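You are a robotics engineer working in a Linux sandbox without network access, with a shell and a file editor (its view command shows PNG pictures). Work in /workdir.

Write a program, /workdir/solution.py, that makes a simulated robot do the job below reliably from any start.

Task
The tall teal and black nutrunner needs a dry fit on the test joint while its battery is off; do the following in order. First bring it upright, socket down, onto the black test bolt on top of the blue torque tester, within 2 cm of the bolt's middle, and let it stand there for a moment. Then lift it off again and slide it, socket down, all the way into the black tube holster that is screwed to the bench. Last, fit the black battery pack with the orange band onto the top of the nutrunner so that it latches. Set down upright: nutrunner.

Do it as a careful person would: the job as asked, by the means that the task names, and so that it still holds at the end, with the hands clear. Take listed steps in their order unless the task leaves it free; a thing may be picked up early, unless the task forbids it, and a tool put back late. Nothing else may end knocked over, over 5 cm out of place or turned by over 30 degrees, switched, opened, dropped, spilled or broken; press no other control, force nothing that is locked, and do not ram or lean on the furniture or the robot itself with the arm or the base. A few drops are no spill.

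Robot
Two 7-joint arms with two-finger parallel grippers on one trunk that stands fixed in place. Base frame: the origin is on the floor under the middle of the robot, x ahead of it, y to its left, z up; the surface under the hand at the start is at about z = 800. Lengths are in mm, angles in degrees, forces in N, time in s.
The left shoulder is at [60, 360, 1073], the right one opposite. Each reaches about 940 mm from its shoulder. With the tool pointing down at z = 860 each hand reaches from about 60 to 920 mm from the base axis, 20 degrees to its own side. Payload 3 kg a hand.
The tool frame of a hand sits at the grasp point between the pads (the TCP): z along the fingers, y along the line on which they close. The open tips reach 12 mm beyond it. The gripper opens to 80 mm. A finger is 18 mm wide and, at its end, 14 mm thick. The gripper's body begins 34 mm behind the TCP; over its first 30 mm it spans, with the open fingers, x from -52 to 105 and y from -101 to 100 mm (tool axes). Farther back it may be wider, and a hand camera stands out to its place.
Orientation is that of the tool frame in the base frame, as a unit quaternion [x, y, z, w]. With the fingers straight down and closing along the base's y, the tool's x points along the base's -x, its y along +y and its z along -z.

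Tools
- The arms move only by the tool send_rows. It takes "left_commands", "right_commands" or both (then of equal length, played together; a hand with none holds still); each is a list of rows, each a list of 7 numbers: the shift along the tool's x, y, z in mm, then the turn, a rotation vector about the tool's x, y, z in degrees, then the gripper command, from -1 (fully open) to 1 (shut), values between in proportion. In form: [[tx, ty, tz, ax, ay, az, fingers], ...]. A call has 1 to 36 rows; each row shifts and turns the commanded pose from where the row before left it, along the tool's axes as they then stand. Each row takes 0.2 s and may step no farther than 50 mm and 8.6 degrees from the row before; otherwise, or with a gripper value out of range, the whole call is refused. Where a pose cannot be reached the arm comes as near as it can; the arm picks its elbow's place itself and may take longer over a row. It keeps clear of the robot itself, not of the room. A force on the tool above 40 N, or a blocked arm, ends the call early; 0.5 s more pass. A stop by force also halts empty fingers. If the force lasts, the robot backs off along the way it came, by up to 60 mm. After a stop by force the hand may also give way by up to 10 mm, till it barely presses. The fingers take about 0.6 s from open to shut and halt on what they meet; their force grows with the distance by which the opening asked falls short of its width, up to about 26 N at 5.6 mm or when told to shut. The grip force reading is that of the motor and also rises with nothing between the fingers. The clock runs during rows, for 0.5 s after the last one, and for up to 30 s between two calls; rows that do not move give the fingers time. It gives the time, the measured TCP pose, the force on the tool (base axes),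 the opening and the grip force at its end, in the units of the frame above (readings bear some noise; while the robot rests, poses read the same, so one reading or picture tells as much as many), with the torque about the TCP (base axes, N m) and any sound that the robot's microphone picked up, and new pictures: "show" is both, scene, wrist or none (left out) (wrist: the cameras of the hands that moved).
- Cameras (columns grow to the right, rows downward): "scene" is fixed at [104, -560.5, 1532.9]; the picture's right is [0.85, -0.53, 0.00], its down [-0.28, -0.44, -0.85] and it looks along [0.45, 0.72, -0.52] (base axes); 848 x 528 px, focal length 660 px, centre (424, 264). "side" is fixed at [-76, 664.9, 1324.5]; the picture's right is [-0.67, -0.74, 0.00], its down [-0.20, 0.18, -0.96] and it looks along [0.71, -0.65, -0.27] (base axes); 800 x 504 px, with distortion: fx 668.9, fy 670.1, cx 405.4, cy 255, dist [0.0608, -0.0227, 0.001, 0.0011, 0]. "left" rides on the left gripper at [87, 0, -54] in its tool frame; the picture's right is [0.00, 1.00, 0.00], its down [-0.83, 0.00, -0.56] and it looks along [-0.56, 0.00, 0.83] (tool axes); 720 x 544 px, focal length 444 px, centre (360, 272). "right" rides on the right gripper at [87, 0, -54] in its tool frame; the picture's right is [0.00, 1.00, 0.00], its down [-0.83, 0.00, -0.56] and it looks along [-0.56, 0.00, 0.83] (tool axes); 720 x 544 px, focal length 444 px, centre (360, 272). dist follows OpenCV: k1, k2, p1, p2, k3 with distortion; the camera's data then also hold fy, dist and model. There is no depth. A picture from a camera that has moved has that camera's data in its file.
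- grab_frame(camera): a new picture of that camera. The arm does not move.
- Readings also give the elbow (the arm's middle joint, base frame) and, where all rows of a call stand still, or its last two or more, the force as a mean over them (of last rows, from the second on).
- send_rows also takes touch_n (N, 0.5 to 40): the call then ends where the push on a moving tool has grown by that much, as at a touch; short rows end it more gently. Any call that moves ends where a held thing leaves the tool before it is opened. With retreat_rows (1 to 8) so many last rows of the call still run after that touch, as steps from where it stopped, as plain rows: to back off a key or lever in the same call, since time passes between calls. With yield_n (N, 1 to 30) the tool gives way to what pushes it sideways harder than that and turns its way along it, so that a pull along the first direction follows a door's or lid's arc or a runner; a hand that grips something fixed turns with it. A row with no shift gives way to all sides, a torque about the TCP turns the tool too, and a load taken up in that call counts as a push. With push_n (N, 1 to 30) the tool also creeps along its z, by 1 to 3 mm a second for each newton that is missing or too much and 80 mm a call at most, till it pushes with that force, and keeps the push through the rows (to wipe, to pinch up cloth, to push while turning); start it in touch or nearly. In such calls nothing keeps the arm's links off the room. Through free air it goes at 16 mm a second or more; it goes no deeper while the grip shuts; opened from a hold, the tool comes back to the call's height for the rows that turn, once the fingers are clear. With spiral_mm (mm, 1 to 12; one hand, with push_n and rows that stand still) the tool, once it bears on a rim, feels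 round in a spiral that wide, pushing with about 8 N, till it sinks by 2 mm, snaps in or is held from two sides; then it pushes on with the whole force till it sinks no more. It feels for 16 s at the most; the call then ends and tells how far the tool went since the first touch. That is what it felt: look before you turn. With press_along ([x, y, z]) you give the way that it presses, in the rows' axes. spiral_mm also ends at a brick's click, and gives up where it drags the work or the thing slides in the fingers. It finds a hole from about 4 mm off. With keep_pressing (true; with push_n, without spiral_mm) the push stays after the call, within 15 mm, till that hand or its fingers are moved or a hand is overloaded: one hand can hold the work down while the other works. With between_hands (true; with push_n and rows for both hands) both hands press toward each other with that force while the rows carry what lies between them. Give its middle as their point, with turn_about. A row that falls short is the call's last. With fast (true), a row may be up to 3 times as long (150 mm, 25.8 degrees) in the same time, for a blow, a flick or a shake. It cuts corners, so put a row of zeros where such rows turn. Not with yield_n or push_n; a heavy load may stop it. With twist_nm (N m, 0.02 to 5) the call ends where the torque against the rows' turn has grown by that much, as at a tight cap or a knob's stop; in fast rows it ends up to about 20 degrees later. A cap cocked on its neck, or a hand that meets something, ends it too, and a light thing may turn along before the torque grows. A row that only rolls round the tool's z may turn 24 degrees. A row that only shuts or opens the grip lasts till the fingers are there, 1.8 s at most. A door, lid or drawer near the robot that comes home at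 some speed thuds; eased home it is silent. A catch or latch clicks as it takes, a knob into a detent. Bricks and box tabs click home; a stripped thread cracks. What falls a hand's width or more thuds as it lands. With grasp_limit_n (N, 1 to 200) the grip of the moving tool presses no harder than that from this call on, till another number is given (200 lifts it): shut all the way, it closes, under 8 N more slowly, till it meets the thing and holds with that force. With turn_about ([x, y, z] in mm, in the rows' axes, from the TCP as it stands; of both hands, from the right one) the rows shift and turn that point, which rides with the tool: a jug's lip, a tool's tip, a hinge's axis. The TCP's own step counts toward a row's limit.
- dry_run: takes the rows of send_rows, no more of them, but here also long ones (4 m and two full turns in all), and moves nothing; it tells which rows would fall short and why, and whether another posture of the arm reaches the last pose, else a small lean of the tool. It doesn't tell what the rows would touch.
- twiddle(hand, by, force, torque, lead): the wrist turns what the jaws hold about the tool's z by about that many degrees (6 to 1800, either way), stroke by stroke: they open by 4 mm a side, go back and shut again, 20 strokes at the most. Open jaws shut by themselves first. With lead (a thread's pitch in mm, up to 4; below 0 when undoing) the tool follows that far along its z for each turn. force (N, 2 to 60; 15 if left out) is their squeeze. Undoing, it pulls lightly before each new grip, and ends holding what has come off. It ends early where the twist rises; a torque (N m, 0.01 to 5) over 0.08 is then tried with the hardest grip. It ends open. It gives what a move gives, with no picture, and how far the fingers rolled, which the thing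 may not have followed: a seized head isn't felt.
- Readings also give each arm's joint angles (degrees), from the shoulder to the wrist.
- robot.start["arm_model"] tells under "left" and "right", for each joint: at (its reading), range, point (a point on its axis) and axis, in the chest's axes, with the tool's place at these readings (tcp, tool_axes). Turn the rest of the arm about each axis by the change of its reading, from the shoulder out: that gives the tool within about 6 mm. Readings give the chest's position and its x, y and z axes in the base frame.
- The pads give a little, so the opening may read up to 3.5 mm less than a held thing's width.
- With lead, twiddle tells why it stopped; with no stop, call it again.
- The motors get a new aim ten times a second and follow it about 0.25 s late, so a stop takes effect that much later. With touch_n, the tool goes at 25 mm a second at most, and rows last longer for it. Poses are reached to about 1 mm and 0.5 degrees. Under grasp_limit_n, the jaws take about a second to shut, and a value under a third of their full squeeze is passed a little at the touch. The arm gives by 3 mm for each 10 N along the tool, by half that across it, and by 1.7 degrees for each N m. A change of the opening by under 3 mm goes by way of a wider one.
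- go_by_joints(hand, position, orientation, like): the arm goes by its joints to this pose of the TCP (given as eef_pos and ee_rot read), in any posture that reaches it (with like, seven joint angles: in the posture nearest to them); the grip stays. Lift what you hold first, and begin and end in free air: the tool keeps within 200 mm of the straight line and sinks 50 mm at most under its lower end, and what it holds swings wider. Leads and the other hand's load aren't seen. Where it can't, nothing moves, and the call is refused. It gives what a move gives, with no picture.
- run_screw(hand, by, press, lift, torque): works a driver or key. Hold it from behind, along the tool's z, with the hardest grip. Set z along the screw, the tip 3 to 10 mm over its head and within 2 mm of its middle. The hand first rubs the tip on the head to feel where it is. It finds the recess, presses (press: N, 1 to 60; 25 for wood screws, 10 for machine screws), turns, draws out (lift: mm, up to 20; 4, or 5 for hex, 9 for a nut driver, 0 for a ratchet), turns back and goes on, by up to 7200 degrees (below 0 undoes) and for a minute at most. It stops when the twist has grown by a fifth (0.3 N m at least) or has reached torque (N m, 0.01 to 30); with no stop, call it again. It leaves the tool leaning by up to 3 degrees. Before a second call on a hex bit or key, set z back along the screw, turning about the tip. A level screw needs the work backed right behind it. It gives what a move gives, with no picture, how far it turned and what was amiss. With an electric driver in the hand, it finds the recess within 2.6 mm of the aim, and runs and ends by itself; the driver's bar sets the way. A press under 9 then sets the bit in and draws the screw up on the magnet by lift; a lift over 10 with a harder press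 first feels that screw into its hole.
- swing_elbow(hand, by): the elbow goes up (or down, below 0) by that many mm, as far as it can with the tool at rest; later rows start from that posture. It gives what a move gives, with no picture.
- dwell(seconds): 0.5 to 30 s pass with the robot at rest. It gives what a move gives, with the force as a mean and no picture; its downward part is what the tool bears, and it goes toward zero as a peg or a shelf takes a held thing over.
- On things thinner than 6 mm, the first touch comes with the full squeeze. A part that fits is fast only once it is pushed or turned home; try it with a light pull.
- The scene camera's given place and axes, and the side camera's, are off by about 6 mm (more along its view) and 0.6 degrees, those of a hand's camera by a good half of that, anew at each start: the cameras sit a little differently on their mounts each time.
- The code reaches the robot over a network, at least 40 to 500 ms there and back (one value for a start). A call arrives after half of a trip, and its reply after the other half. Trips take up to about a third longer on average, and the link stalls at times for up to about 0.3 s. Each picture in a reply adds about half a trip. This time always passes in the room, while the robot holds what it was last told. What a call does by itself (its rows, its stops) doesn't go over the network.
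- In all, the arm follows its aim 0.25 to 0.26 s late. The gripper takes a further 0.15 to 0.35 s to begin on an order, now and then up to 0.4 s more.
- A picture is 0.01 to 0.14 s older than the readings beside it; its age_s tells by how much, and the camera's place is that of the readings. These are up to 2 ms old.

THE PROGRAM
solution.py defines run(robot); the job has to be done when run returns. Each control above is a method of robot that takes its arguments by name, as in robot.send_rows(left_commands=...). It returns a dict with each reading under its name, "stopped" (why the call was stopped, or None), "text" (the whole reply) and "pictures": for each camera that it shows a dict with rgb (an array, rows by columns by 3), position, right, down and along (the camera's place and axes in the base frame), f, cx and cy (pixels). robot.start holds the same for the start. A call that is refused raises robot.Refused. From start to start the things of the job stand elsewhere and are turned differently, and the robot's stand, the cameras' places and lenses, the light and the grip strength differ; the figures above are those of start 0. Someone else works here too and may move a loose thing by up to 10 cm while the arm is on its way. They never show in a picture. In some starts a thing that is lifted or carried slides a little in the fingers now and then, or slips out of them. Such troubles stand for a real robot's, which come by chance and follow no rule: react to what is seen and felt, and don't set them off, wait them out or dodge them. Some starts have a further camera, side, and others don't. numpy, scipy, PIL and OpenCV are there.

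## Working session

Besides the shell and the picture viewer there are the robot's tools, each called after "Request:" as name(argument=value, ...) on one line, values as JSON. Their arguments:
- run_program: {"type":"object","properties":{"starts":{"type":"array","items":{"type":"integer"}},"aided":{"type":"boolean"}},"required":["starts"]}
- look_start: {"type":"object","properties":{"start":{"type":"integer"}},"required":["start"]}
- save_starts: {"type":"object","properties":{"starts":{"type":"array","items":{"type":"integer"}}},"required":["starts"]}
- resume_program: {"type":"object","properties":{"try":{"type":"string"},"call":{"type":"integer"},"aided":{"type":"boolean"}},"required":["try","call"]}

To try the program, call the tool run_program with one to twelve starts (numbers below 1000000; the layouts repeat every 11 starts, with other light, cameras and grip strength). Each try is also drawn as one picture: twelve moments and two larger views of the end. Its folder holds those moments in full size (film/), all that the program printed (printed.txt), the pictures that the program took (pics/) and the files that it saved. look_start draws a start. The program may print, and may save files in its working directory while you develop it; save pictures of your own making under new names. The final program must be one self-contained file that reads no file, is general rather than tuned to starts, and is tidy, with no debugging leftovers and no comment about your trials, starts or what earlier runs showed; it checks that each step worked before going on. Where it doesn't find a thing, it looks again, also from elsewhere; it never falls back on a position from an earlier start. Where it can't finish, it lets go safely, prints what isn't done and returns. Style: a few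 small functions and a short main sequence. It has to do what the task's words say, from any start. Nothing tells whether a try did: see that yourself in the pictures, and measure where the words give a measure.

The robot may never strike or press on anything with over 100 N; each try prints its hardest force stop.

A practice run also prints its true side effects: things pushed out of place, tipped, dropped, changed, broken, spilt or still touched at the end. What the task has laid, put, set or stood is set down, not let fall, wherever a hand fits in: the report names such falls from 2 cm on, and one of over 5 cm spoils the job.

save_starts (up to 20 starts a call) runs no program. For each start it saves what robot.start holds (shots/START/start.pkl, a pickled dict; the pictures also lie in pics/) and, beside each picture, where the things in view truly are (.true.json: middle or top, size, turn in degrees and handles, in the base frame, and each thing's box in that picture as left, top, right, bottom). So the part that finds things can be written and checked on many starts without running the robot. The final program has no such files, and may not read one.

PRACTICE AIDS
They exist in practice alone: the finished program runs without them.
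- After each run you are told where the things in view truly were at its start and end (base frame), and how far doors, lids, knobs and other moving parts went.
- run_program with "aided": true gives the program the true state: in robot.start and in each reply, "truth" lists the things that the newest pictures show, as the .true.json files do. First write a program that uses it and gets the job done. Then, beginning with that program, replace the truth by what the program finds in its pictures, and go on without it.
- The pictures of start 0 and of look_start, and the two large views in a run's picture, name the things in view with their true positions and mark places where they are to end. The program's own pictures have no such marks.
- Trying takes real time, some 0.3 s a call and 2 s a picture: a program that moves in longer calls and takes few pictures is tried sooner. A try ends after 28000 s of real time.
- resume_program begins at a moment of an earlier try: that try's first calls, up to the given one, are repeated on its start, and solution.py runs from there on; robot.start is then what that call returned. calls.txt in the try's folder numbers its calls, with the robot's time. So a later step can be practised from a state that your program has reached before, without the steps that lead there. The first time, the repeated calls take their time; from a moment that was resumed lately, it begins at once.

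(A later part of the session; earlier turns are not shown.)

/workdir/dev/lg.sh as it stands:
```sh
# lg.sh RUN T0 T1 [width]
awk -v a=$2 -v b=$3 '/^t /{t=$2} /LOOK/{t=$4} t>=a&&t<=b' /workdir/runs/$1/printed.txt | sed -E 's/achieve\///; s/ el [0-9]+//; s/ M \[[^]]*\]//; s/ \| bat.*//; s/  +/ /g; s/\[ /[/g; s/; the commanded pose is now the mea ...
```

```bash
cd /workdir; sh dev/lg.sh 065_start132 560 1130 260 | cut -c1-260 | head -150
```

```text
 LOOK 39 t 560.8 lift_battery/lift_battery/look_at_load | cor [720.0, 219.0, 955.0] -23.0 1
 near 0.98 0 [477.6 -150.9 825.7] yaw 90.3 tilt 0.2
 held [0.5 -0.3 27.5] 1.18
 LOOK 40 t 562.0 fit_battery/lift_battery/lift_battery | cor [720.0, 219.0, 955.0] -23.0 1
 gold 0.05 31.00
t 566.3 lift_battery/carry/move [515.4 94.8 896.2] yaw 67 F [0. -0.1 -3.6] gap 49.9 28.0 
t 568.9 lift_battery/carry/move [513.7 95.3 977.5] yaw 66 F [-0.1 0.1 -3.6] gap 49.9 28.2 
t 572.1 fit_battery/lift_battery/move [515. 95.9 976.9] yaw 67 F [0. -0.1 -3.6] gap 49.9 27.8 
INJECT 1 0.36
t 574.2 lift_battery/part/wait [514.9 95.8 976.9] yaw 67 F [-0.1 0.1 -0.9] gap 80.0 0.0 ['heard: thud'] 
t 576.9 lift_battery/shift/move [513.4 96.6 1038. ] yaw 67 F [0.1 0.3 -0.1] gap 80.0 0.0 
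t 580.1 fit_battery/lift_battery/move [514.8 95.7 1037.6] yaw 67 F [-0.3 -0.1 0. ] gap 80.0 0.1 
Trouble: injected drop.
t 581.7 rise/part/wait [514.8 95.8 1037.6] yaw 67 F [0.1 0.1 -0.1] gap 80.0 0.0 
t 588.2 clear_hand/rise/move [515.5 96.3 1170.4] yaw 67 F [-0.2 0.2 -0.2] gap 80.0 0.0 
t 592.5 fit_battery/lift_battery/lift_battery/find_battery/find/lookouts/move [420.1 137.4 1391. ] yaw -0 F [-0.1 -0.1 -0.3] gap 80.0 0.1 
 LOOK 41 t 593.5 fit_battery/lift_battery/lift_battery/find_battery/find/lookouts | cor [720.0, 219.0, 955.0] -23.0 1
 fit battery 0.99 0.81 [515.4 97.9 831. ] yaw 142.2 tilt 90.0
 LOOK 42 t 600.0 fit_battery/lift_battery/find_battery/find_battery | cor [720.0, 219.0, 955.0] -23.0 1
t 606.1 fit_battery/lift_battery/take_hold/reach_for/move [526.2 125.9 1168.7] yaw -113 F [-0. 0. 0.1] gap 80.0 0.2 
t 612.4 fit_battery/lift_battery/take_hold/reach_for/move [527.3 126.8 1058.4] yaw -114 F [-0.1 0.1 0.2] gap 80.0 0.1 
 LOOK 43 t 613.5 fit_battery/lift_battery/take_hold/reach_for | cor [720.0, 219.0, 955.0] -23.0 1
 fit battery 0.96 0.88 [515.8 98.1 830.8] yaw 138.0 tilt 90.0
t 616.4 fit_battery/lift_battery/take_hold/reach_for/move [528.7 125.1 1057.4] yaw -113 F [-0.2 -0.3 0. ] gap 80.0 0.0 
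t 621.0 fit_battery/lift_battery/take_hold/reach_for/move [527.1 125.9 988.2] yaw -114 F [0.1 0.1 -0.2] gap 80.0 0.0 
 LOOK 44 t 622.2 fit_battery/lift_battery/take_hold/reach_for | cor [720.0, 219.0, 955.0] -23.0 1
 fit battery 0.93 0.86 [515.7 98.3 830.5] yaw -19.4 tilt 90.0
t 625.1 fit_battery/lift_battery/take_hold/reach_for/move [527.4 127. 987.2] yaw -114 F [0.2 -0.1 -0. ] gap 80.0 0.0 
t 629.9 fit_battery/lift_battery/take_hold/reach_for/move [528.4 126.4 917.2] yaw -113 F [-0.5 -0. 0.1] gap 80.0 0.1 
 LOOK 45 t 630.9 fit_battery/lift_battery/take_hold/reach_for | cor [720.0, 219.0, 955.0] -23.0 1
 fit battery 0.95 0.80 [515.6 98.3 830.4] yaw -22.0 tilt 90.0
t 633.8 fit_battery/lift_battery/take_hold/reach_for/move [526.9 126.1 917.3] yaw -113 F [-0. 0.1 -0.2] gap 80.0 0.0 
t 638.9 fit_battery/lift_battery/take_hold/reach_for/move [527.1 127.4 836.4] yaw -113 F [-0.1 0. 0.1] gap 80.0 0.0 
t 641.1 fit_battery/lift_battery/lift_battery/reach_for/hold/wait [527.3 127.3 836.5] yaw -114 F [0.2 0. 0.1] gap 50.0 28.2 
t 643.8 fit_battery/lift_battery/put_down/move [527. 127.1 884.5] yaw -114 F [0.3 0.1 -3.3] gap 50.0 28.2 
t 648.2 fit_battery/lift_battery/put_down/move [513.8 95. 885.4] yaw -90 F [0.1 0. -3.3] gap 50.0 28.1 
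t 650.9 fit_battery/lift_battery/put_down/move [516.1 94.1 871.3] yaw -90 F [0.2 0. -3.4] gap 50.0 27.9 
t 654.8 fit_battery/lift_battery/lift_battery/shift/move/move [515.8 93.8 839.5] yaw -90 F [-0.8 0.6 -2.8] gap 50.0 28.2 STOP ['stopped in row 16 (left hand): touch'] 
t 656.5 fit_battery/lift_battery/lift_battery/let_go/force/wait [515.9 94. 839.6] yaw -90 F [-0.1 0.2 -3.3] gap 50.0 28.1 
t 657.9 fit_battery/lift_battery/lift_battery/let_go/shift/move [515.4 93. 839.1] yaw -90 F [0.8 0.9 -0.5] gap 50.0 28.0 
t 659.6 fit_battery/lift_battery/lift_battery/let_go/force/wait [515.3 93. 839.1] yaw -90 F [0.8 1. 0. ] gap 50.0 27.5 
t 661.0 fit_battery/lift_battery/lift_battery/let_go/open/wait [515.3 92.8 839.1] yaw -90 F [0.5 0.1 -0.4] gap 50.2 11.8 
t 662.5 fit_battery/lift_battery/lift_battery/let_go/open/wait [515.3 92.7 839. ] yaw -90 F [0.1 -0.2 -0.4] gap 50.2 5.0 
t 663.9 fit_battery/lift_battery/lift_battery/let_go/open/wait [515.3 92.5 838.8] yaw -90 F [0.1 -0.6 -0.6] gap 50.2 2.6 
t 666.0 fit_battery/lift_battery/lift_battery/put_down/open/part/wait [515.6 93.1 838.3] yaw -90 F [-0.1 -0.2 -0.1] gap 55.0 0.2 
t 668.0 fit_battery/lift_battery/lift_battery/put_down/open/part/wait [515.6 93.1 838.3] yaw -90 F [-0.1 -0. 0.1] gap 74.2 0.1 
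t 669.9 fit_battery/lift_battery/lift_battery/step_off/part/wait [515.6 93.1 838.3] yaw -90 F [-0.1 0.1 -0.1] gap 80.0 0.1 
t 671.3 fit_battery/lift_battery/put_down/step_off [515.1 93.5 844.7] yaw -90 F [-0.1 0.2 0.2] gap 80.0 0.0 
t 675.2 fit_battery/lift_battery/put_down/shift/move [515.7 37.2 885.7] yaw -90 F [0. 0.3 -0. ] gap 80.0 0.1 
t 676.8 fit_battery/lift_battery/lift_battery/rise/part/wait [515.7 37.2 885.7] yaw -90 F [0.2 0.1 0.2] gap 80.0 0.0 
t 683.6 fit_battery/lift_battery/lift_battery/rise/move/move [515.2 38.1 1026.5] yaw -90 F [-0. 0.2 -0.1] gap 80.0 0.0 
t 690.5 fit_battery/lift_battery/lift_battery/rise/move/move [514.8 37.4 1171. ] yaw -90 F [0. 0.3 -0.3] gap 80.0 0.1 
t 695.6 fit_battery/lift_battery/lift_battery/find_battery/find/lookouts/move [419.3 138.1 1390.7] yaw -0 F [0.1 -0.2 0.1] gap 80.0 0.1 
 LOOK 46 t 696.6 fit_battery/lift_battery/lift_battery/find_battery/find/lookouts | cor [720.0, 219.0, 955.0] -23.0 1
 fit battery 0.90 0.85 [515.3 95.4 800. ] yaw -179.7 tilt 0.0
 LOOK 47 t 703.5 fit_battery/lift_battery/find_battery/find_battery | cor [720.0, 219.0, 955.0] -23.0 1
t 708.4 fit_battery/lift_battery/take_hold/reach_for/move [517.4 96.3 1170.6] yaw -90 F [-0. 0.2 0.1] gap 80.0 0.1 
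t 715.2 fit_battery/lift_battery/take_hold/reach_for/move [514.9 95.3 1047.6] yaw -89 F [0.1 -0.1 -0.4] gap 80.0 0.1 
 LOOK 48 t 716.3 fit_battery/lift_battery/take_hold/reach_for | cor [720.0, 219.0, 955.0] -23.0 1
 fit battery 0.95 0.83 [515.2 95.5 799.5] yaw -179.9 tilt 0.0
t 719.1 fit_battery/lift_battery/take_hold/reach_for/move [514.7 95.9 1047.1] yaw -90 F [0.2 0.3 0.3] gap 80.0 0.1 
t 723.8 fit_battery/lift_battery/take_hold/reach_for/move [515. 96. 977.6] yaw -90 F [-0.2 -0.1 -0.1] gap 80.0 0.1 
 LOOK 49 t 724.8 fit_battery/lift_battery/take_hold/reach_for | cor [720.0, 219.0, 955.0] -23.0 1
 fit battery 0.94 0.81 [515.2 95.3 799.4] yaw -179.9 tilt 0.0
t 727.7 fit_battery/lift_battery/take_hold/reach_for/move [514.9 95.2 977.4] yaw -90 F [-0. -0. 0.1] gap 80.0 0.1 
t 732.4 fit_battery/lift_battery/take_hold/reach_for/move [514.6 94.8 906.6] yaw -90 F [0.1 0.1 -0.1] gap 80.0 0.0 
 LOOK 50 t 733.5 fit_battery/lift_battery/take_hold/reach_for | cor [720.0, 219.0, 955.0] -23.0 1
 fit battery 0.97 0.78 [515.1 95.6 799.3] yaw -179.9 tilt 0.0
t 736.3 fit_battery/lift_battery/take_hold/reach_for/move [516. 95.7 907.6] yaw -90 F [0. 0.1 -0. ] gap 80.0 0.1 
t 741.4 fit_battery/lift_battery/take_hold/reach_for/move [514.5 96.4 827.3] yaw -90 F [0.1 -0.1 0.1] gap 80.0 0.1 
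t 743.8 fit_battery/lift_battery/lift_battery/reach_for/hold/wait [514.7 96.4 827.3] yaw -90 F [0. 0.1 -0.2] gap 50.0 27.8 
t 746.5 fit_battery/lift_battery/shift/move [514.2 96.4 852.4] yaw -90 F [-0.1 0.2 -3.4] gap 50.0 27.7 
 LOOK 51 t 747.5 lift_battery/lift_battery/look_at_load | cor [720.0, 219.0, 955.0] -23.0 1
 near 0.92 0 [514. 95.8 824.9] yaw -179.9 tilt 0.1
 held [-0.7 -0.2 27.5] 0.86
 LOOK 52 t 748.8 fit_battery/lift_battery/lift_battery | cor [720.0, 219.0, 955.0] -23.0 1
 gold 0.45 -31.00
t 751.6 fit_battery/carry/move [514.7 96.7 887.7] yaw -90 F [0.1 0. -3.2] gap 50.0 27.8 
t 754.3 fit_battery/carry/move [515.2 95.4 887. ] yaw -113 F [0. 0.6 -3.6] gap 50.0 27.6 
t 758.5 fit_battery/carry/move [516.7 95.2 1163.6] yaw -113 F [0.1 0. -3.5] gap 50.0 28.1 
t 762.4 fit_battery/carry/move [713.1 201.5 1160. ] yaw -113 F [-0.4 0.1 -3.4] gap 50.0 28.1 
 LOOK 53 t 763.4 fit_battery/look_at_load | cor [720.0, 219.0, 955.0] -23.0 1
 near 0.91 0 [712.6 201.2 1132.5] yaw -23.0 tilt 0.3
 held [-0.6 -0.3 27.4] 0.08
t 766.3 fit_battery/bring/carry/move [713.7 200.9 1143.6] yaw -113 F [0.5 0. -3.5] gap 50.0 28.4 
 LOOK 54 t 767.3 latch/bring/look_at_load | cor [720.0, 219.0, 955.0] -23.0 1
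 near 0.91 0 [713.1 200.9 1116.5] yaw -23.1 tilt 0.8
 held [-0.7 -0.1 27.1] 0.38
t 770.2 fit_battery/bring/carry/move [715.1 201.7 1144.3] yaw -113 F [-0.2 -0.1 -3.8] gap 50.0 27.0 
t 774.6 latch/shift/move [714.3 202.3 1122.6] yaw -113 F [-0.7 -1.2 -2.1] gap 50.0 28.0 STOP ['stopped in row 18 (left hand): touch'] 
t 778.6 latch/shift/move [721.9 219.4 1123. ] yaw -113 F [-0.1 0.3 -0.9] gap 50.0 27.8 STOP ['stopped in row 15 (left hand): touch'] 
t 780.2 latch/shift/move [721.1 219.6 1122.6] yaw -113 F [0.5 -0.8 -2.5] gap 50.0 28.3 STOP ['stopped in row 4 (left hand): touch'] 
t 782.2 latch/shift/move [722.4 219.5 1133.1] yaw -113 F [-0. 0.2 -3.5] gap 50.0 28.2 
t 783.9 latch/force/wait [722.5 219.5 1133.1] yaw -113 F [-0.2 0.1 -3.6] gap 50.0 27.8 
t 786.6 fit_battery/bring/carry/move [712.5 201.8 1143.5] yaw -113 F [-0.1 0. -3.4] gap 50.0 27.9 
 LOOK 55 t 787.6 latch/bring/look_at_load | cor [720.0, 221.0, 955.0] -23.0 0
 near 0.93 0 [712. 202.2 1116.3] yaw -23.1 tilt 1.0
 held [-0.6 -0.3 27.2] 0.19
t 790.5 fit_battery/bring/carry/move [715.7 200.6 1144. ] yaw -113 F [0.3 0.1 -3.5] gap 50.0 27.7 
t 794.9 latch/shift/move [715.1 201.1 1122.8] yaw -113 F [0.4 0.9 -3.5] gap 50.0 28.0 STOP ['stopped in row 18 (left hand): touch'] 
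t 800.0 latch/shift/move [724.3 223.8 1123.7] yaw -113 F [-1.3 -2.5 -3.7] gap 50.0 27.8 STOP ['stopped in row 21 (left hand): touch'] 
t 801.7 latch/shift/move [724.5 223.5 1123. ] yaw -113 F [-0.2 -0.6 -1.9] gap 50.0 27.4 STOP ['stopped in row 4 (left hand): touch'] 
t 803.7 latch/shift/move [723.5 223.1 1132. ] yaw -113 F [0. -0.1 -3.6] gap 50.0 28.4 
t 805.3 latch/force/wait [723.5 223.1 1131.9] yaw -113 F [0. 0.1 -3.8] gap 50.0 28.3 
t 808.0 fit_battery/bring/carry/move [717.3 201. 1144.7] yaw -113 F [0.5 0.2 -3.7] gap 50.0 28.0 
 LOOK 56 t 809.0 latch/bring/look_at_load | cor [721.0, 221.0, 954.0] -23.0 1
 near 0.92 0 [717. 201. 1117.5] yaw -22.7 tilt 0.8
 held [-0.7 -0. 27. ] 0.29
t 811.9 fit_battery/bring/carry/move [714.9 201.5 1143.7] yaw -113 F [0.1 -0.1 -3.8] gap 50.0 28.0 
t 816.1 latch/shift/move [714.8 201. 1122.5] yaw -113 F [-0.3 -0.4 -2.5] gap 50.0 27.4 STOP ['stopped in row 17 (left hand): touch'] 
t 821.2 latch/shift/move [724.9 223.6 1123.1] yaw -113 F [0.2 -0.6 -4. ] gap 50.0 28.0 STOP ['stopped in row 21 (left hand): touch'] 
t 822.9 latch/shift/move [724.3 223.7 1122.9] yaw -113 F [-0.5 0. -2.5] gap 50.0 28.2 STOP ['stopped in row 4 (left hand): touch'] 
t 825.0 latch/shift/move [724.4 223.9 1133.6] yaw -113 F [0.2 0.2 -3.3] gap 50.0 28.0 
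t 826.6 latch/force/wait [724.5 223.9 1133.4] yaw -113 F [0.3 0. -3.6] gap 50.0 27.5 
t 829.2 fit_battery/bring/carry/move [713. 201. 1143.5] yaw -114 F [0.4 -0.2 -3.5] gap 50.0 28.1 
 LOOK 57 t 830.2 latch/bring/look_at_load | cor [721.0, 221.0, 954.0] -23.0 1
 near 0.91 0 [712.7 201.1 1116.3] yaw -23.3 tilt 0.6
 held [-0.7 -0.1 27.1] 0.09
t 833.1 fit_battery/bring/carry/move [711.7 202.4 1143.3] yaw -113 F [-0.2 -0. -3.3] gap 50.0 28.2 
t 837.4 latch/shift/move [711.4 202.5 1122.4] yaw -113 F [-0.9 0.9 -3.3] gap 50.0 27.8 STOP ['stopped in row 17 (left hand): touch'] 
t 842.6 latch/shift/move [721.6 225.2 1123.6] yaw -113 F [0. -1.6 -3.6] gap 50.0 28.1 STOP ['stopped in row 22 (left hand): touch'] 
t 844.3 latch/shift/move [721.4 225.5 1122.5] yaw -113 F [-0.1 -0.6 -3.8] gap 50.0 28.1 STOP ['stopped in row 4 (left hand): touch'] 
t 846.3 latch/shift/move [722.5 224.7 1131.5] yaw -113 F [-0.1 -0. -3.4] gap 50.0 28.3 
t 848.0 latch/force/wait [722.5 224.7 1131.5] yaw -113 F [-0.1 -0.2 -3.6] gap 50.0 28.0 
Trouble: the battery does not latch.
t 849.6 clear_hand/put_down/move [723.5 224.1 1124.7] yaw -113 F [-0.9 -1. 1. ] gap 50.3 28.0 STOP ['stopped in row 5 (left hand): the force on the tool passed its limit at 40 N (the readings are from after the stop)'] 
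t 851.3 clear_hand/put_down/move [723.4 224. 1118. ] yaw -113 F [0.2 -0.5 3.6] gap 50.3 28.0 STOP ['stopped in row 5 (left hand): the force on the tool passed its limit at 40 N (the readings are from after the stop)'] 
t 854.2 rise/part/wait [723.3 223.8 1118. ] yaw -113 F [-0.3 0.2 -0.5] gap 80.0 0.1 
t 858.0 clear_hand/rise/move [723.7 225.5 1170.1] yaw -113 F [-0.1 -0.2 0.2] gap 80.0 0.1 
t 863.3 fit_battery/lift_battery/lift_battery/find_battery/find/lookouts/move [421.3 141.5 1391. ] yaw 0 F [-0.1 -0.3 0.3] gap 80.0 0.0 
 LOOK 58 t 864.3 fit_battery/lift_battery/lift_battery/find_battery/find/lookouts | cor [721.0, 221.0, 953.0] -23.0 1
 fit battery 0.58 0.52 [834.2 249.3 852. ] yaw 108.5 tilt 180.0
t 876.5 fit_battery/lift_battery/lift_battery/find_battery/find/lookouts/move [649.4 119.4 1269.2] yaw 180 F [0.3 -0. -0.2] gap 80.0 0.1 
 LOOK 59 t 877.5 fit_battery/lift_battery/lift_battery/find_battery/find/lookouts | cor [721.0, 221.0, 953.0] -23.0 1
 fit battery 0.52 0.49 [703.2 193.2 852. ] yaw 90.2 tilt 180.0
t 888.5 fit_battery/lift_battery/lift_battery/find_battery/find/lookouts/move [619.3 60.1 1200.2] yaw -10 F [0.1 -0.1 -0.1] gap 80.0 0.1 
 LOOK 60 t 889.6 fit_battery/lift_battery/lift_battery/find_battery/find/lookouts | cor [721.0, 221.0, 953.0] -23.0 1
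 fit battery 0.53 0.56 [962. 124.9 831.1] yaw 11.0 tilt 90.0
t 896.7 fit_battery/lift_battery/lift_battery/find_battery/find/lookouts/move [449. -41.1 1280. ] yaw -30 F [-0. -0.2 -0. ] gap 80.0 0.1 
 LOOK 61 t 897.7 fit_battery/lift_battery/lift_battery/find_battery/find/lookouts | cor [721.0, 221.0, 953.0] -23.0 1
 fit battery 0.37 0.57 [731.7 224.2 852. ] yaw 130.7 tilt 180.0
t 906.5 fit_battery/lift_battery/lift_battery/find_battery/find/lookouts/move [542.7 332.3 1258.7] yaw -0 F [0. 0.2 -0.4] gap 80.0 0.1 
 LOOK 62 t 907.6 fit_battery/lift_battery/lift_battery/find_battery/find/lookouts | cor [721.0, 221.0, 953.0] -23.0 1
 fit battery 0.63 0.39 [822.1 178.3 800. ] yaw 65.0 tilt 0.0
Trouble: the battery is not to be seen.
t 917.7 clear_hand/put_down/move [542.4 326.5 867.8] yaw -0 F [0. -0.2 0.3] gap 80.0 0.0 
t 921.8 clear_hand/put_down/move [515.5 97.2 867.2] yaw -60 F [-0.2 -0.2 -0.2] gap 80.0 0.1 
t 924.5 clear_hand/put_down/move [514.2 93.9 851.9] yaw -60 F [0.1 0. -0.1] gap 80.0 0.0 
t 929.0 clear_hand/shift/move/move [513.7 95.9 812.4] yaw -60 F [0.4 0. 0.6] gap 80.0 0.1 STOP ['stopped in row 18 (left hand): touch'] 
t 930.6 clear_hand/let_go/force/wait [513.6 95.9 812.5] yaw -60 F [-0.1 0.2 0.2] gap 80.0 0.1 
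```

```bash
cd /workdir; cat dev/shots.py | head -30; python dev/shots.py 065_start132 40 52 54 58; ls runs/065_start132/
```

```text
exec(open('/workdir/dev/vt.py').read())
r=sys.argv[1]; ims=[draw(shot(r,int(k)),[],crop=False,size=(480,363)) for k in sys.argv[2:]]
sheet(ims,min(3,len(ims)))
calls.txt
film
film.png
pics
printed.txt
shot_000.pkl
shot_001.pkl
shot_002.pkl
shot_003.pkl
shot_004.pkl
shot_005.pkl
shot_006.pkl
shot_007.pkl
shot_008.pkl
shot_009.pkl
shot_010.pkl
shot_011.pkl
shot_012.pkl
shot_013.pkl
shot_014.pkl
shot_015.pkl
shot_016.pkl
shot_017.pkl
shot_018.pkl
shot_019.pkl
shot_020.pkl
shot_021.pkl
shot_022.pkl
shot_023.pkl
shot_024.pkl
shot_025.pkl
shot_026.pkl
shot_027.pkl
shot_028.pkl
shot_029.pkl
shot_030.pkl
shot_031.pkl
shot_032.pkl
shot_033.pkl
shot_034.pkl
shot_035.pkl
shot_036.pkl
shot_037.pkl
shot_038.pkl
shot_039.pkl
shot_040.pkl
shot_041.pkl
shot_042.pkl
shot_043.pkl
shot_044.pkl
shot_045.pkl
shot_046.pkl
shot_047.pkl
shot_048.pkl
shot_049.pkl
shot_050.pkl
shot_051.pkl
shot_052.pkl
shot_053.pkl
shot_054.pkl
shot_055.pkl
shot_056.pkl
shot_057.pkl
shot_058.pkl
shot_059.pkl
shot_060.pkl
shot_061.pkl
shot_062.pkl
shot_063.pkl
shot_064.pkl
shot_065.pkl
shot_066.pkl
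shot_067.pkl
shot_068.pkl
shot_069.pkl
shot_070.pkl
shot_071.pkl
shot_072.pkl
shot_073.pkl
shot_074.pkl
shot_075.pkl
shot_076.pkl
shot_077.pkl
shot_078.pkl
shot_079.pkl
shot_080.pkl
shot_081.pkl
shot_082.pkl
shot_083.pkl
shot_084.pkl
shot_085.pkl
shot_086.pkl
shot_087.pkl
shot_088.pkl
shot_089.pkl
shot_090.pkl
shot_091.pkl
shot_092.pkl
shot_093.pkl
shot_094.pkl
shot_095.pkl
shot_096.pkl
shot_097.pkl
shot_098.pkl
shot_099.pkl
shot_100.pkl
shot_101.pkl
shot_102.pkl
shot_103.pkl
shot_104.pkl
shot_105.pkl
shot_106.pkl
shot_107.pkl
shot_108.pkl
shot_109.pkl
shot_110.pkl
shot_111.pkl
shot_112.pkl
shot_113.pkl
shot_114.pkl
shot_115.pkl
shot_116.pkl
shot_117.pkl
shot_118.pkl
shot_119.pkl
shot_120.pkl
shot_121.pkl
shot_122.pkl
shot_123.pkl
solution.py
```

View /workdir/pics/a.png

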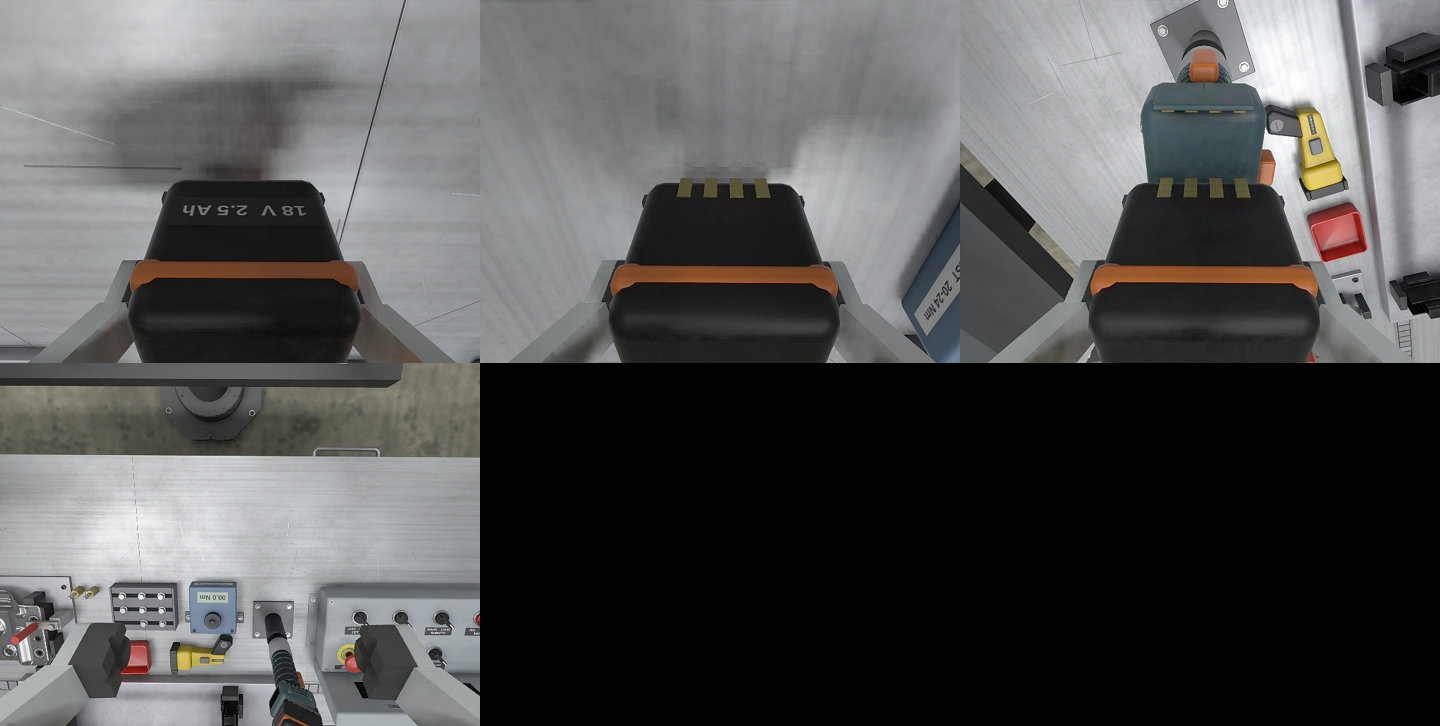

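```bash
cd /workdir; for r in 065_start126 065_start127 065_start128 065_start129 065_start130 065_start131 065_start133 065_start134 065_start135; do echo == $r; sh dev/lg.sh $r 0 3000 230 | grep -A8 "latch/bring/look_at_load" | grep -v "^--" | cut -c1-200 | grep -v "let_go\|held"; done; sh dev/lg.sh 065_start132 1090 1180 260
```

```text
== 065_start126
 LOOK 82 t 1010.6 latch/bring/look_at_load | cor [769.0, 269.0, 954.0] -22.0 1
 near 0.85 0 [762.9 252.2 1116. ] yaw -22.1 tilt 1.2
t 1013.4 fit_battery/bring/carry/move [762.7 250.9 1142.9] yaw -112 F [0. 0.1 -3.4] gap 49.8 22.7 
t 1017.8 latch/shift/move [763.1 250. 1121. ] yaw -112 F [0.3 0.1 -2.3] gap 49.8 22.7 STOP ['stopped in row 18 (left hand): touch'] 
t 1022.7 latch/shift/move [771.6 273.5 1121.1] yaw -112 F [-0.6 -2. -3.8] gap 49.8 22.6 STOP ['heard: snap', 'stopped in row 20 (left hand): touch'] 
== 065_start127
 LOOK 51 t 766.0 latch/bring/look_at_load | cor [719.0, 170.0, 957.0] -26.0 1
 near 0.88 0 [711.2 155.6 1116.9] yaw -25.9 tilt 0.3
t 768.8 fit_battery/bring/carry/move [710.9 155. 1144. ] yaw -116 F [0. -0.3 -3.4] gap 49.9 42.1 
t 773.2 latch/shift/move [711. 155.1 1122.5] yaw -116 F [-0.8 -0.3 -4.2] gap 49.9 43.0 STOP ['stopped in row 18 (left hand): touch'] 
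t 777.7 latch/shift/move [720. 174.4 1122.3] yaw -116 F [-1.4 -1.1 -2. ] gap 49.9 42.1 STOP ['heard: snap', 'stopped in row 19 (left hand): touch'] 
== 065_start128
 LOOK 99 t 1411.4 latch/bring/look_at_load | cor [719.0, 220.0, 956.0] -24.0 1
 near 0.89 0 [710.9 205.7 1116.3] yaw -23.8 tilt 0.7
t 1414.4 fit_battery/bring/carry/move [708.9 204.3 1145. ] yaw -113 F [0.1 0. -3.4] gap 50.1 32.8 
t 1418.9 latch/shift/move [710. 204.6 1123.9] yaw -113 F [-0.8 0. -2.3] gap 50.1 33.0 STOP ['stopped in row 18 (left hand): touch'] 
t 1423.1 latch/shift/move [717.5 222.2 1123.4] yaw -113 F [0.4 -1.8 -5.7] gap 50.1 33.0 STOP ['heard: snap', 'stopped in row 17 (left hand): touch'] 
== 065_start129
 LOOK 58 t 715.2 latch/bring/look_at_load | cor [719.0, 220.0, 954.0] -23.0 1
 near 0.85 0 [711. 206. 1115.9] yaw -22.6 tilt 1.1
t 717.8 fit_battery/bring/carry/move [710.8 206.8 1143.5] yaw -113 F [0.3 -0.1 -3.8] gap 49.9 41.9 
t 721.8 latch/shift/move [710.7 207.2 1121.5] yaw -113 F [-0.4 -0.9 -2.8] gap 49.9 41.7 STOP ['stopped in row 17 (left hand): touch'] 
t 725.7 latch/shift/move [718.9 224.1 1121.3] yaw -113 F [2.5 -2. -4.4] gap 49.9 42.7 STOP ['heard: snap', 'stopped in row 16 (left hand): touch'] 
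== 065_start130
 LOOK 50 t 709.5 latch/bring/look_at_load | cor [770.0, 269.0, 954.0] -23.0 0
 near 0.97 0 [765.1 253.6 1115.6] yaw -23.1 tilt 0.4
t 712.0 fit_battery/bring/carry/move [764.7 255.4 1142.5] yaw 68 F [0.1 -0.1 -3.7] gap 49.9 38.7 
t 716.0 latch/shift/move [765.3 255.6 1122.1] yaw 68 F [0. 0.6 -2.5] gap 49.9 39.1 STOP ['stopped in row 17 (left hand): touch'] 
t 719.9 latch/shift/move [772.6 273.8 1121.6] yaw 68 F [-2.3 -0.5 -3.6] gap 49.9 38.7 STOP ['heard: snap', 'stopped in row 17 (left hand): touch'] 
== 065_start131
 LOOK 43 t 500.3 latch/bring/look_at_load | cor [720.0, 221.0, 955.0] -23.0 1
 near 0.84 0 [713.7 207.6 1117.8] yaw -23.2 tilt 1.0
t 502.8 fit_battery/bring/carry/move [713.9 207.8 1144.9] yaw -112 F [0.5 -0. -3.5] gap 50.0 29.5 
t 507.0 latch/shift/move [713.5 208.2 1123.4] yaw -112 F [0.5 0.1 -2.1] gap 50.0 28.9 STOP ['stopped in row 18 (left hand): touch'] 
t 510.7 latch/shift/move [720.7 223.4 1122.8] yaw -113 F [0.8 -1.4 -3.4] gap 50.0 28.9 STOP ['heard: snap', 'stopped in row 16 (left hand): touch'] 
== 065_start133
 LOOK 43 t 446.8 latch/bring/look_at_load | cor [720.0, 271.0, 954.0] -23.0 0
 near 0.89 0 [713.7 258.1 1117.6] yaw -22.6 tilt 0.5
t 449.3 fit_battery/bring/carry/move [713.6 256.7 1141.7] yaw -112 F [0.1 0.1 -3.8] gap 49.9 40.3 
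t 453.5 latch/shift/move [713.2 256.5 1120.7] yaw -112 F [0.3 0.3 -2.8] gap 49.9 40.3 STOP ['stopped in row 18 (left hand): touch'] 
t 457.4 latch/shift/move [719.9 273.2 1120.3] yaw -112 F [-0.1 -0.8 -1.7] gap 49.9 39.5 STOP ['heard: snap', 'stopped in row 16 (left hand): touch'] 
== 065_start134
 LOOK 61 t 689.5 latch/bring/look_at_load | cor [670.0, 219.0, 955.0] -22.0 1
 near 0.87 0 [664.8 202. 1117.2] yaw -21.6 tilt 1.1
t 692.1 fit_battery/bring/carry/move [664.4 203. 1145.3] yaw -111 F [-0. 0.1 -3.5] gap 50.3 43.1 
t 696.6 latch/shift/move [665. 203.1 1122.5] yaw -111 F [-0.1 -0.3 -3. ] gap 50.3 42.5 STOP ['stopped in row 19 (left hand): touch'] 
t 701.2 latch/shift/move [673. 223. 1123.6] yaw -111 F [-1.3 -1.6 -3.6] gap 50.3 43.0 STOP ['stopped in row 20 (left hand): touch'] 
t 702.8 latch/shift/move [672.2 223.1 1122. ] yaw -111 F [-2.2 -1.8 -4.2] gap 50.3 42.8 STOP ['heard: snap', 'stopped in row 5 (left hand): touch'] 
== 065_start135
 LOOK 54 t 639.1 latch/bring/look_at_load | cor [768.0, 220.0, 957.0] -27.0 1
 near 0.86 0 [759.3 205.5 1118.6] yaw -26.8 tilt 0.7
t 641.8 fit_battery/bring/carry/move [758.9 205.9 1145.4] yaw -117 F [0.1 -0.1 -3.6] gap 49.8 38.0 
t 646.0 latch/shift/move [758.9 206. 1124.3] yaw -117 F [0.2 0.2 -2.5] gap 49.8 38.2 STOP ['stopped in row 17 (left hand): touch'] 
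t 650.3 latch/shift/move [768.3 222.9 1124. ] yaw -116 F [-1.1 -1.5 -2.4] gap 49.8 38.2 STOP ['heard: snap', 'stopped in row 18 (left hand): touch'] 
t 1095.1 fit_battery/lift_battery/lift_battery/take_hold/rise/move [771.2 172.5 1155. ] yaw -94 F [-0.3 0.2 -0.2] gap 80.1 0.0 
t 1101.5 fit_battery/lift_battery/lift_battery/take_hold/reach_for/move [785.9 169.6 1109.9] yaw 86 F [-0.9 3.1 12.8] gap 80.1 0.1 
t 1102.9 fit_battery/lift_battery/lift_battery/take_hold/reach_for/move/move [785.1 169.7 1108.7] yaw 86 F [-0.4 -0.6 -0.5] gap 80.1 0.0 STOP ['stopped in row 2 (left hand): touch'] 
 LOOK 73 t 1104.0 fit_battery/lift_battery/take_hold/take_hold/reach_for | cor [719.0, 219.0, 952.0] -23.0 1
 fit battery 0.44 0.33 [967.6 97.3 831. ] yaw 166.6 tilt 90.0
t 1105.9 fit_battery/lift_battery/lift_battery/take_hold/rise/part/wait [784.6 168.5 1109.7] yaw 86 F [-0.2 -0.1 0.3] gap 80.1 0.0 
t 1109.9 fit_battery/lift_battery/lift_battery/take_hold/rise/move [766.4 174.5 1160.4] yaw 86 F [0. 0.1 -0. ] gap 80.1 0.2 
t 1115.2 fit_battery/lift_battery/lift_battery/take_hold/reach_for/move/move [781.8 170.1 1129. ] yaw -49 F [-0.1 -0.2 -0.2] gap 80.1 0.0 ['heard: snap'] 
t 1118.3 fit_battery/lift_battery/lift_battery/take_hold/reach_for/move/move [776.3 150.1 1118.4] yaw -117 F [-4.1 -2.6 0. ] gap 80.1 0.0 STOP ['stopped in row 12 (left hand): the force on the tool passed its limit at 62 N (the readings are from after the stop
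Trouble: a move fell short (stopped in row 12 (left hand): the force on the tool passed its limit at 62 N (the readings are from after the stop)).
t 1120.0 rise/part/wait [776.3 148.9 1118.3] yaw -117 F [-5. -4.3 2.2] gap 80.1 0.0 
t 1123.8 clear_hand/rise/move [763.1 155.7 1162.8] yaw -118 F [-0.1 0.1 -0.1] gap 80.1 0.0 ['heard: pop'] 
t 1129.2 fit_battery/lift_battery/lift_battery/find_battery/find/lookouts/move [420. 138.9 1389.9] yaw -0 F [-0.1 0. -0.2] gap 80.1 0.1 
 LOOK 74 t 1130.2 fit_battery/lift_battery/lift_battery/find_battery/find/lookouts | cor [721.0, 221.0, 952.0] -21.0 1
 fit battery 0.63 0.49 [806.7 245. 831. ] yaw 14.5 tilt 90.0
 LOOK 75 t 1136.5 fit_battery/lift_battery/find_battery/find_battery | cor [721.0, 221.0, 952.0] -21.0 1
t 1141.3 fit_battery/lift_battery/take_hold/reach_for/move [828.4 247.1 1170.7] yaw 2 F [0.3 0.1 0.4] gap 80.1 0.1 
t 1144.4 fit_battery/lift_battery/take_hold/reach_for/move [827.6 245.2 1130.5] yaw 2 F [-0.2 -0.2 0.3] gap 80.1 0.1 STOP ['heard: snap', 'stopped in row 10 (left hand): touch'] 
 LOOK 76 t 1145.5 fit_battery/lift_battery/take_hold/reach_for | cor [721.0, 221.0, 952.0] -21.0 1
 fit battery 0.46 -0.01 [855.2 244. 831. ] yaw 19.2 tilt 90.0
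t 1147.3 fit_battery/lift_battery/lift_battery/rise/part/wait [827.6 245.3 1130.6] yaw 2 F [-0.1 -0.1 0.3] gap 80.1 0.0 
t 1150.8 fit_battery/lift_battery/take_hold/rise/move [829. 245.5 1169.7] yaw 2 F [-0.1 -0.1 -0.2] gap 80.1 0.0 
t 1157.6 fit_battery/lift_battery/lift_battery/take_hold/reach_for/move [787. 252.5 1150. ] yaw -178 F [0.2 0. -0.3] gap 80.1 0.1 
t 1163.6 fit_battery/lift_battery/lift_battery/take_hold/reach_for/move [823.7 247. 1054.3] yaw -178 F [0.1 0.4 -0.2] gap 80.1 0.1 
 LOOK 77 t 1164.6 fit_battery/lift_battery/take_hold/take_hold/reach_for | cor [720.0, 221.0, 952.0] -21.0 1
 fit battery 0.04 -0.00 [871.5 250.9 831. ] yaw 7.8 tilt 90.0
t 1166.5 fit_battery/lift_battery/lift_battery/take_hold/rise/part/wait [823.7 246.9 1054.4] yaw -178 F [-0.2 0. -0. ] gap 80.1 0.0 
t 1172.3 fit_battery/lift_battery/lift_battery/take_hold/rise/move [786.2 251.9 1153.3] yaw -179 F [0. -0.1 -0.3] gap 80.1 0.1 
t 1174.9 fit_battery/lift_battery/lift_battery/take_hold/reach_for/move [749.1 258. 1137.1] yaw -176 F [1.8 0.5 1.7] gap 80.1 0.1 STOP ['stopped in row 8 (left hand): the force on the tool passed its limit at 51 N (the readings are from after the stop)'] 
Trouble: a move fell short (stopped in row 8 (left hand): the force on the tool passed its limit at 51 N (the readings are from after the stop)).
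t 1176.5 rise/part/wait [749.7 256.5 1136.9] yaw -176 F [1.2 0.1 -0.3] gap 80.1 0.1 
t 1179.8 clear_hand/rise/move [731.9 258.6 1162.6] yaw -177 F [-0.1 0.1 -0. ] gap 80.1 0.1 ['heard: pop'] 
```

```bash
cd /workdir; cat dev/vt.py; sh dev/lg.sh 065_start132 440 520 230 | grep -v "open/"; cat dev/tail.py 2>/dev/null | head -80; ls dev
```

```text
import sys,pickle,glob,time,json,builtins
sys.path.insert(0,'/workdir/dev')
import numpy as np
np.set_printoptions(precision=2,suppress=True,linewidth=180)
def fmt(a):
    if hasattr(a,'tilt'): return f'{a.p} yaw {wrap(a.yaw):.1f} tilt {a.tilt:.1f}'
    if isinstance(a,(float,np.floating)): return f'{a:.2f}'
    return str(a)
LOG=[]
def DEBUG(*a):
    LOG.append(a)
    if builtins.VERB: print('  ',*map(fmt,a))
builtins.DEBUG=DEBUG; builtins.VERB=True
exec(open('/workdir/dev/vision.py').read()+open('/workdir/dev/motion.py').read())
def shot(run,k): return load(glob.glob(f'/workdir/runs/{run}*/shot_{k:03d}.pkl')[0])
def load(f,mount=None):
    p=pickle.load(open(f,'rb'))
    if p['rgb'].ndim==1: p['rgb']=cv2.imdecode(p['rgb'],1)
    tool=Pose(p['tcp'],Rotation.from_quat(p['quat']).as_matrix())
    mount=mount or Pose(*p.get('mount',()))
    v=View(p,mount,tool); [v.hide(tool((FINGER+Y*float(p.get('gap',80))/2)*(1,s,1))) for s in (-1,1)]; v.clear=np.unpackbits(p['clear']).reshape(544,720) if 'clear' in p else v.clear; v.raw=p['rgb']; v.tool=tool; v.T={t['name']:t for t in p.get('truth') or []}; v.file=f; v.where=p.get('where'); v.held=Pose(*p['held']) if p.get('held') else None
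    return v
def true_pose(T,thing):
    if thing is NUTRUNNER: t=T['cordless nutrunner']; return upright(np.array(t['centre'])-140*Z,t['yaw'])
    if thing is BATTERY: t=T['battery pack']; return upright(np.array(t['centre'])-26*Z,t['yaw'])
    if thing is TESTER: t=T['torque tester']; return upright(np.array(t['centre'])+[20,0,-26],t['yaw'])
    t=T['tool holster']; return upright(np.array(t['top'])-12*Z,t['yaw'])
def draw(v,items,z=3,crop=True,size=(600,600)):
    im=cv2.resize((255*(v.raw[:,:,::-1]/255.)**.65).astype(np.uint8),None,fx=z,fy=z,interpolation=cv2.INTER_CUBIC); A=[]
    for th,po in items:
        P,n=outline(v,th,po)
        if not len(P): continue
        m,c,w=edges(v,P,n,1); q=(v.project(P)+.5)*z-.5; A.append(q)
        for a,mm,cc,ww in zip(q,m,c,w): cv2.circle(im,tuple(np.round(a).astype(int)),2,(0,255,0) if abs(mm)<.5*ww and cc>.2 else (0,0,255),-1)
    if crop and A:
        A=np.vstack(A); c=(A.min(0)+A.max(0))/2; h=np.ptp(A,axis=0).max()+40
        s=size[0]/h; return cv2.warpAffine(im,np.array([[s,0,size[0]/2-s*c[0]],[0,s,size[1]/2-s*c[1]]]),size,flags=cv2.INTER_AREA)
    return cv2.resize(im,size,interpolation=cv2.INTER_AREA)
def sheet(ims,n=3,f='a'):
    while len(ims)%n: ims.append(ims[0]*0)
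    cv2.imwrite(f'/workdir/pics/{f}.png',np.vstack([np.hstack(ims[i:i+n]) for i in range(0,len(ims),n)]))
def mv(m): return np.r_[m.p,Rotation.from_matrix(m.R).as_rotvec(degrees=True)]
CAM=Rotation.from_matrix(np.array([[0,1,0],[-.83,0,-.56],[-.56,0,.83]]).T).as_matrix()
def pic(run,k,gap=80):
    f=glob.glob(f'/workdir/runs/{run}*/pics/{k:03d}_left.json')[0]
    j=json.load(open(f)); R=Rotation.from_matrix(np.c_[j['right'],j['down'],j['along']]).as_matrix()@CAM.T
    tool=Pose(np.array(j['position'])-R@CAMERA_AT,R)
    j['rgb']=cv2.imread(f[:-4]+'png')[:,:,::-1]; v=View(j,Pose(),tool); v.raw=j['rgb']; v.tool=tool
    [v.hide(tool((FINGER+Y*gap/2)*(1,k,1))) for k in (-1,1)]
    return v
t 440.8 holster/bring/carry/move [719.2 221. 1164.5] yaw -24 F [0.2 -0.1 -8.7] gap 62.1 28.1 | other F [-1.1 -0.9 0. ] gap 46.7 [30 46 13 69 123 32 -138]
 LOOK 31 t 441.9 lower_into/bring/look_at_load | cor [719.0, 221.0, 1044.0] -24.0 0
 near 0.86 0 [719.7 221.8 903.7] yaw -23.7 tilt 0.3
 held [28.9 -0.4 259.1] 0.51
t 444.8 holster/bring/carry/move [720. 217.7 1164.7] yaw -24 F [0.2 -0.2 -8.6] gap 62.1 28.1 | other F [-0.1 -0.5 0.3] gap 46.7 [31 46 13 68 123 32 -138]
t 449.4 holster/shift/move/move [720.3 218.4 1138.7] yaw -24 F [0.1 0. -8.3] gap 62.1 28.2 | other F [-0.3 0.5 0.7] gap 46.7 [30 47 13 70 126 34 -142]
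t 453.9 holster/shift/move/move [718.7 218.1 1119.1] yaw -24 F [0.7 0.1 -7.9] gap 62.1 28.2 STOP ['stopped in row 18 (left hand): touch'] | other F [-0.7 0.5 -0.6] gap 46.7 [30 49 13 70 127 36 -144]
 probe [-0.6 -1.2 -1.6]
t 456.1 withdraw/part/wait [720.3 217. 1047.1] yaw 66 F [-0. -0.2 -0.1] gap 79.8 0.1 [30 49 13 70 127 36 -144]
t 459.5 withdraw/shift/move [675. 115.6 1045.4] yaw 66 F [0.1 -0.2 -0.3] gap 79.8 0.1 [20 31 14 100 131 48 -151]
t 462.0 holster/withdraw [559.7 -480.3 1129.9] yaw 15 F [-0.8 -0.4 0.5] gap 79.8 0.0 [-1 -21 -22 150 129 49 -150]
t 472.1 holster/slide_home/wait [720. 217.9 1076.1] yaw -23 F [-0.1 -0. -6.7] gap 62.1 28.3 STOP ['the left tool went since the first touch: [1.8, -0.5, -43.0]', 'stopped in row 10 (left hand): it sank and bears again, or is held 
 LOOK 32 t 473.1 holster/slide_home/look_at_load | cor [720.0, 219.0, 956.0] -23.0 0
 near 0.80 21 [719.6 219.8 815.6] yaw -23.1 tilt 0.4
 held [31.7 -0.5 258.6] 2.85
 probe [-0.1 0.2 -0.4]
t 475.9 let_go/force/wait [720.1 217.8 1076.1] yaw -23 F [0.4 -0. -9.1] gap 62.1 28.4 
t 477.3 let_go/shift/move [720.4 217.8 1076.1] yaw -23 F [-0. -0. -6.8] gap 62.1 28.1 
t 478.9 let_go/force/wait [720.4 217.8 1076.1] yaw -23 F [0.3 -0.1 -6.3] gap 62.1 27.9 
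t 480.4 let_go/shift/move [719.5 217.4 1076.1] yaw -23 F [0.6 -0.2 -4.1] gap 62.1 28.6 
t 482.1 let_go/force/wait [719.4 217.4 1076.1] yaw -23 F [0.9 0.1 -3.5] gap 62.1 28.0 
t 483.5 let_go/shift/move [719.7 217.5 1076. ] yaw -23 F [0.6 0.1 -3.1] gap 62.1 27.6 
t 485.1 let_go/force/wait [719.7 217.5 1076. ] yaw -23 F [0.5 0.1 -3.2] gap 62.1 27.9 
t 486.6 let_go/shift/move [720. 217.5 1075.7] yaw -23 F [0.6 -0.1 1.4] gap 62.1 28.1 
t 488.2 let_go/force/wait [719.9 217.5 1075.6] yaw -23 F [0.6 0. 1.9] gap 62.1 27.9 
t 499.6 rise/part/wait [720.1 217.5 1076.5] yaw -23 F [0. -0.1 0.2] gap 79.9 0.0 
t 504.9 holster/rise/move [721.2 218.2 1165.8] yaw -23 F [-0.1 -0.2 -0.1] gap 79.9 0.0 
 LOOK 33 t 505.9 holster/see_at | cor [720.0, 219.0, 955.0] -23.0 1
 near 0.81 0 [719.6 220. 814.8] yaw -23.0 tilt 0.8
t 510.2 fit_battery/lift_battery/lift_battery/find_battery/find/lookouts/move [418.8 140.3 1389.1] yaw -0 F [-0.2 0.2 0.1] gap 79.9 0.1 
 LOOK 34 t 511.3 fit_battery/lift_battery/lift_battery/find_battery/find/lookouts | cor [720.0, 219.0, 955.0] -23.0 1
 fit battery 0.95 0.77 [480.1 -150.3 799.9] yaw 90.1 tilt 0.0
 LOOK 35 t 517.4 fit_battery/lift_battery/find_battery/find_battery | cor [720.0, 219.0, 955.0] -23.0 1


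# ================= development only
import pickle as _pk, traceback as _tb, inspect as _in
np.set_printoptions(precision=1, suppress=True, linewidth=200)
TMAX = 1800
def _fmt(a):
    if hasattr(a, 'tilt'): return f'{a.p} yaw {wrap(a.yaw):.1f} tilt {a.tilt:.1f}'
    if isinstance(a, (float, np.floating)): return f'{a:.2f}'
    return str(a)
def DEBUG(*a): print('     ', *map(_fmt, a))
_send, _look, _run, _n = Arm.send, Arm.look, run, [0, 0]
def _where(): return '/'.join(f.function for f in _in.stack()[::-1] if f.filename.endswith('solution.py') and not f.function.startswith(('_', 'run', '<')))
def _s(s, **o):
    if s.reply['time_s'] > TMAX: raise SystemError('dev time limit')
    try: _send(s, **o)
    finally: _log(s, o)
def _log(s, o):
    r, n = s.reply, s.name
    extra = [l.replace('the force on the tool changed by as much as was asked; the commanded pose now lies on the row\'s line, as far along as the tool got', 'touch')[:400] for l in r['text'].split('\n') if l and not l.startswith(('left_', 'right_', 'chest', 'time_s', 'left joints', 'right joints', 'pic', 'Pic', 'stops so far'))]
    if 'show' not in o or r['stopped'] or 'heard' in r['text']:
        print('t', r['time_s'], _where(), s.tool.p, f'yaw {wrap(s.tool.yaw):.0f} el {r[n + "_elbow"][2]:.0f}', 'F', np.array(r.get(n + '_mean force', r[n + '_contact_force'])), 'M', r[n + '_moment'], 'gap', r[n + '_finger_gap'], r[n + '_grasp_force'], 'STOP' if r['stopped'] else '', extra or '', f"| other F {s.other.read('contact_force')} gap {s.other.read('finger_gap')}" if s.other.station else '', np.array(r['right_joint angles']).round().astype(int) if s.other.station or n == 'right' else '')
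def _l(s):
    v = _look(s); r = s.reply
    pic = dict(r['pictures'][s.name]); pic.update(truth=r.get('truth'), tcp=s.tool.p, quat=s.read('ee_rot'), gap=s.read('finger_gap'), mount=(s.mount.p, s.mount.R), held=(s.held.p, s.held.R) if s.thing else None, where=_where(), clear=np.packbits(v.clear))
    pic['rgb'] = cv2.imencode('.png', pic['rgb'])[1].ravel()
    _pk.dump(pic, open(f'shot_{_n[0]:03d}.pkl', 'wb'))
    print('   LOOK', _n[0], 't', r['time_s'], _where(), *[f"| {t['name'][:3]} {t['centre']} {t['yaw']} {t['tilt']}" for t in r.get('truth') or [] if t['name'] in ('cordless nutrunner', 'battery pack')]); _n[0] += 1
    return v
_swing = Arm.swing
def _sw(s, goal):
    try: _swing(s, goal)
    except Trouble as e: print('SWING', e); raise
    _log(s, {})
Arm.send, Arm.look, Arm.swing = _s, _l, _sw
def run(robot):
    res = 'RETURNED'
    try: _run(robot)
    except Exception as e: print(_tb.format_exc()); res = 'CRASH ' + repr(e)
    print(' ' * 2600, res)
aided.py
base.py
bench.py
boltcheck.py
brief.py
build.sh
cal_test.py
depth.py
dims.py
dims2.py
e1.py
e2.py
e3.py
e4.py
e5.py
e6.py
e7.py
e8.py
ed.py
final.sh
final_044.py
final_046.py
ik.py
inject.py
inject2.py
lg.sh
m0.py
mont.py
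motion.py
motion_old.py
motion_v2.py
motion_v3.py
motion_v4.py
motion_v5.py
motion_v6.py
motion_v7.py
motion_v8.py
near.py
ortho.py
shots.py
state.py
summ.py
t1.py
t2.py
tail.py
vision.py
vision_v2.py
vision_v3.py
vision_v4.py
vision_v5.py
vision_v6.py
vision_v7.py
vision_v8.py
vt.py
x1.py
x2.py
x3.py
x4.py
x5.py
x6.py
x7.py
x8.py
```

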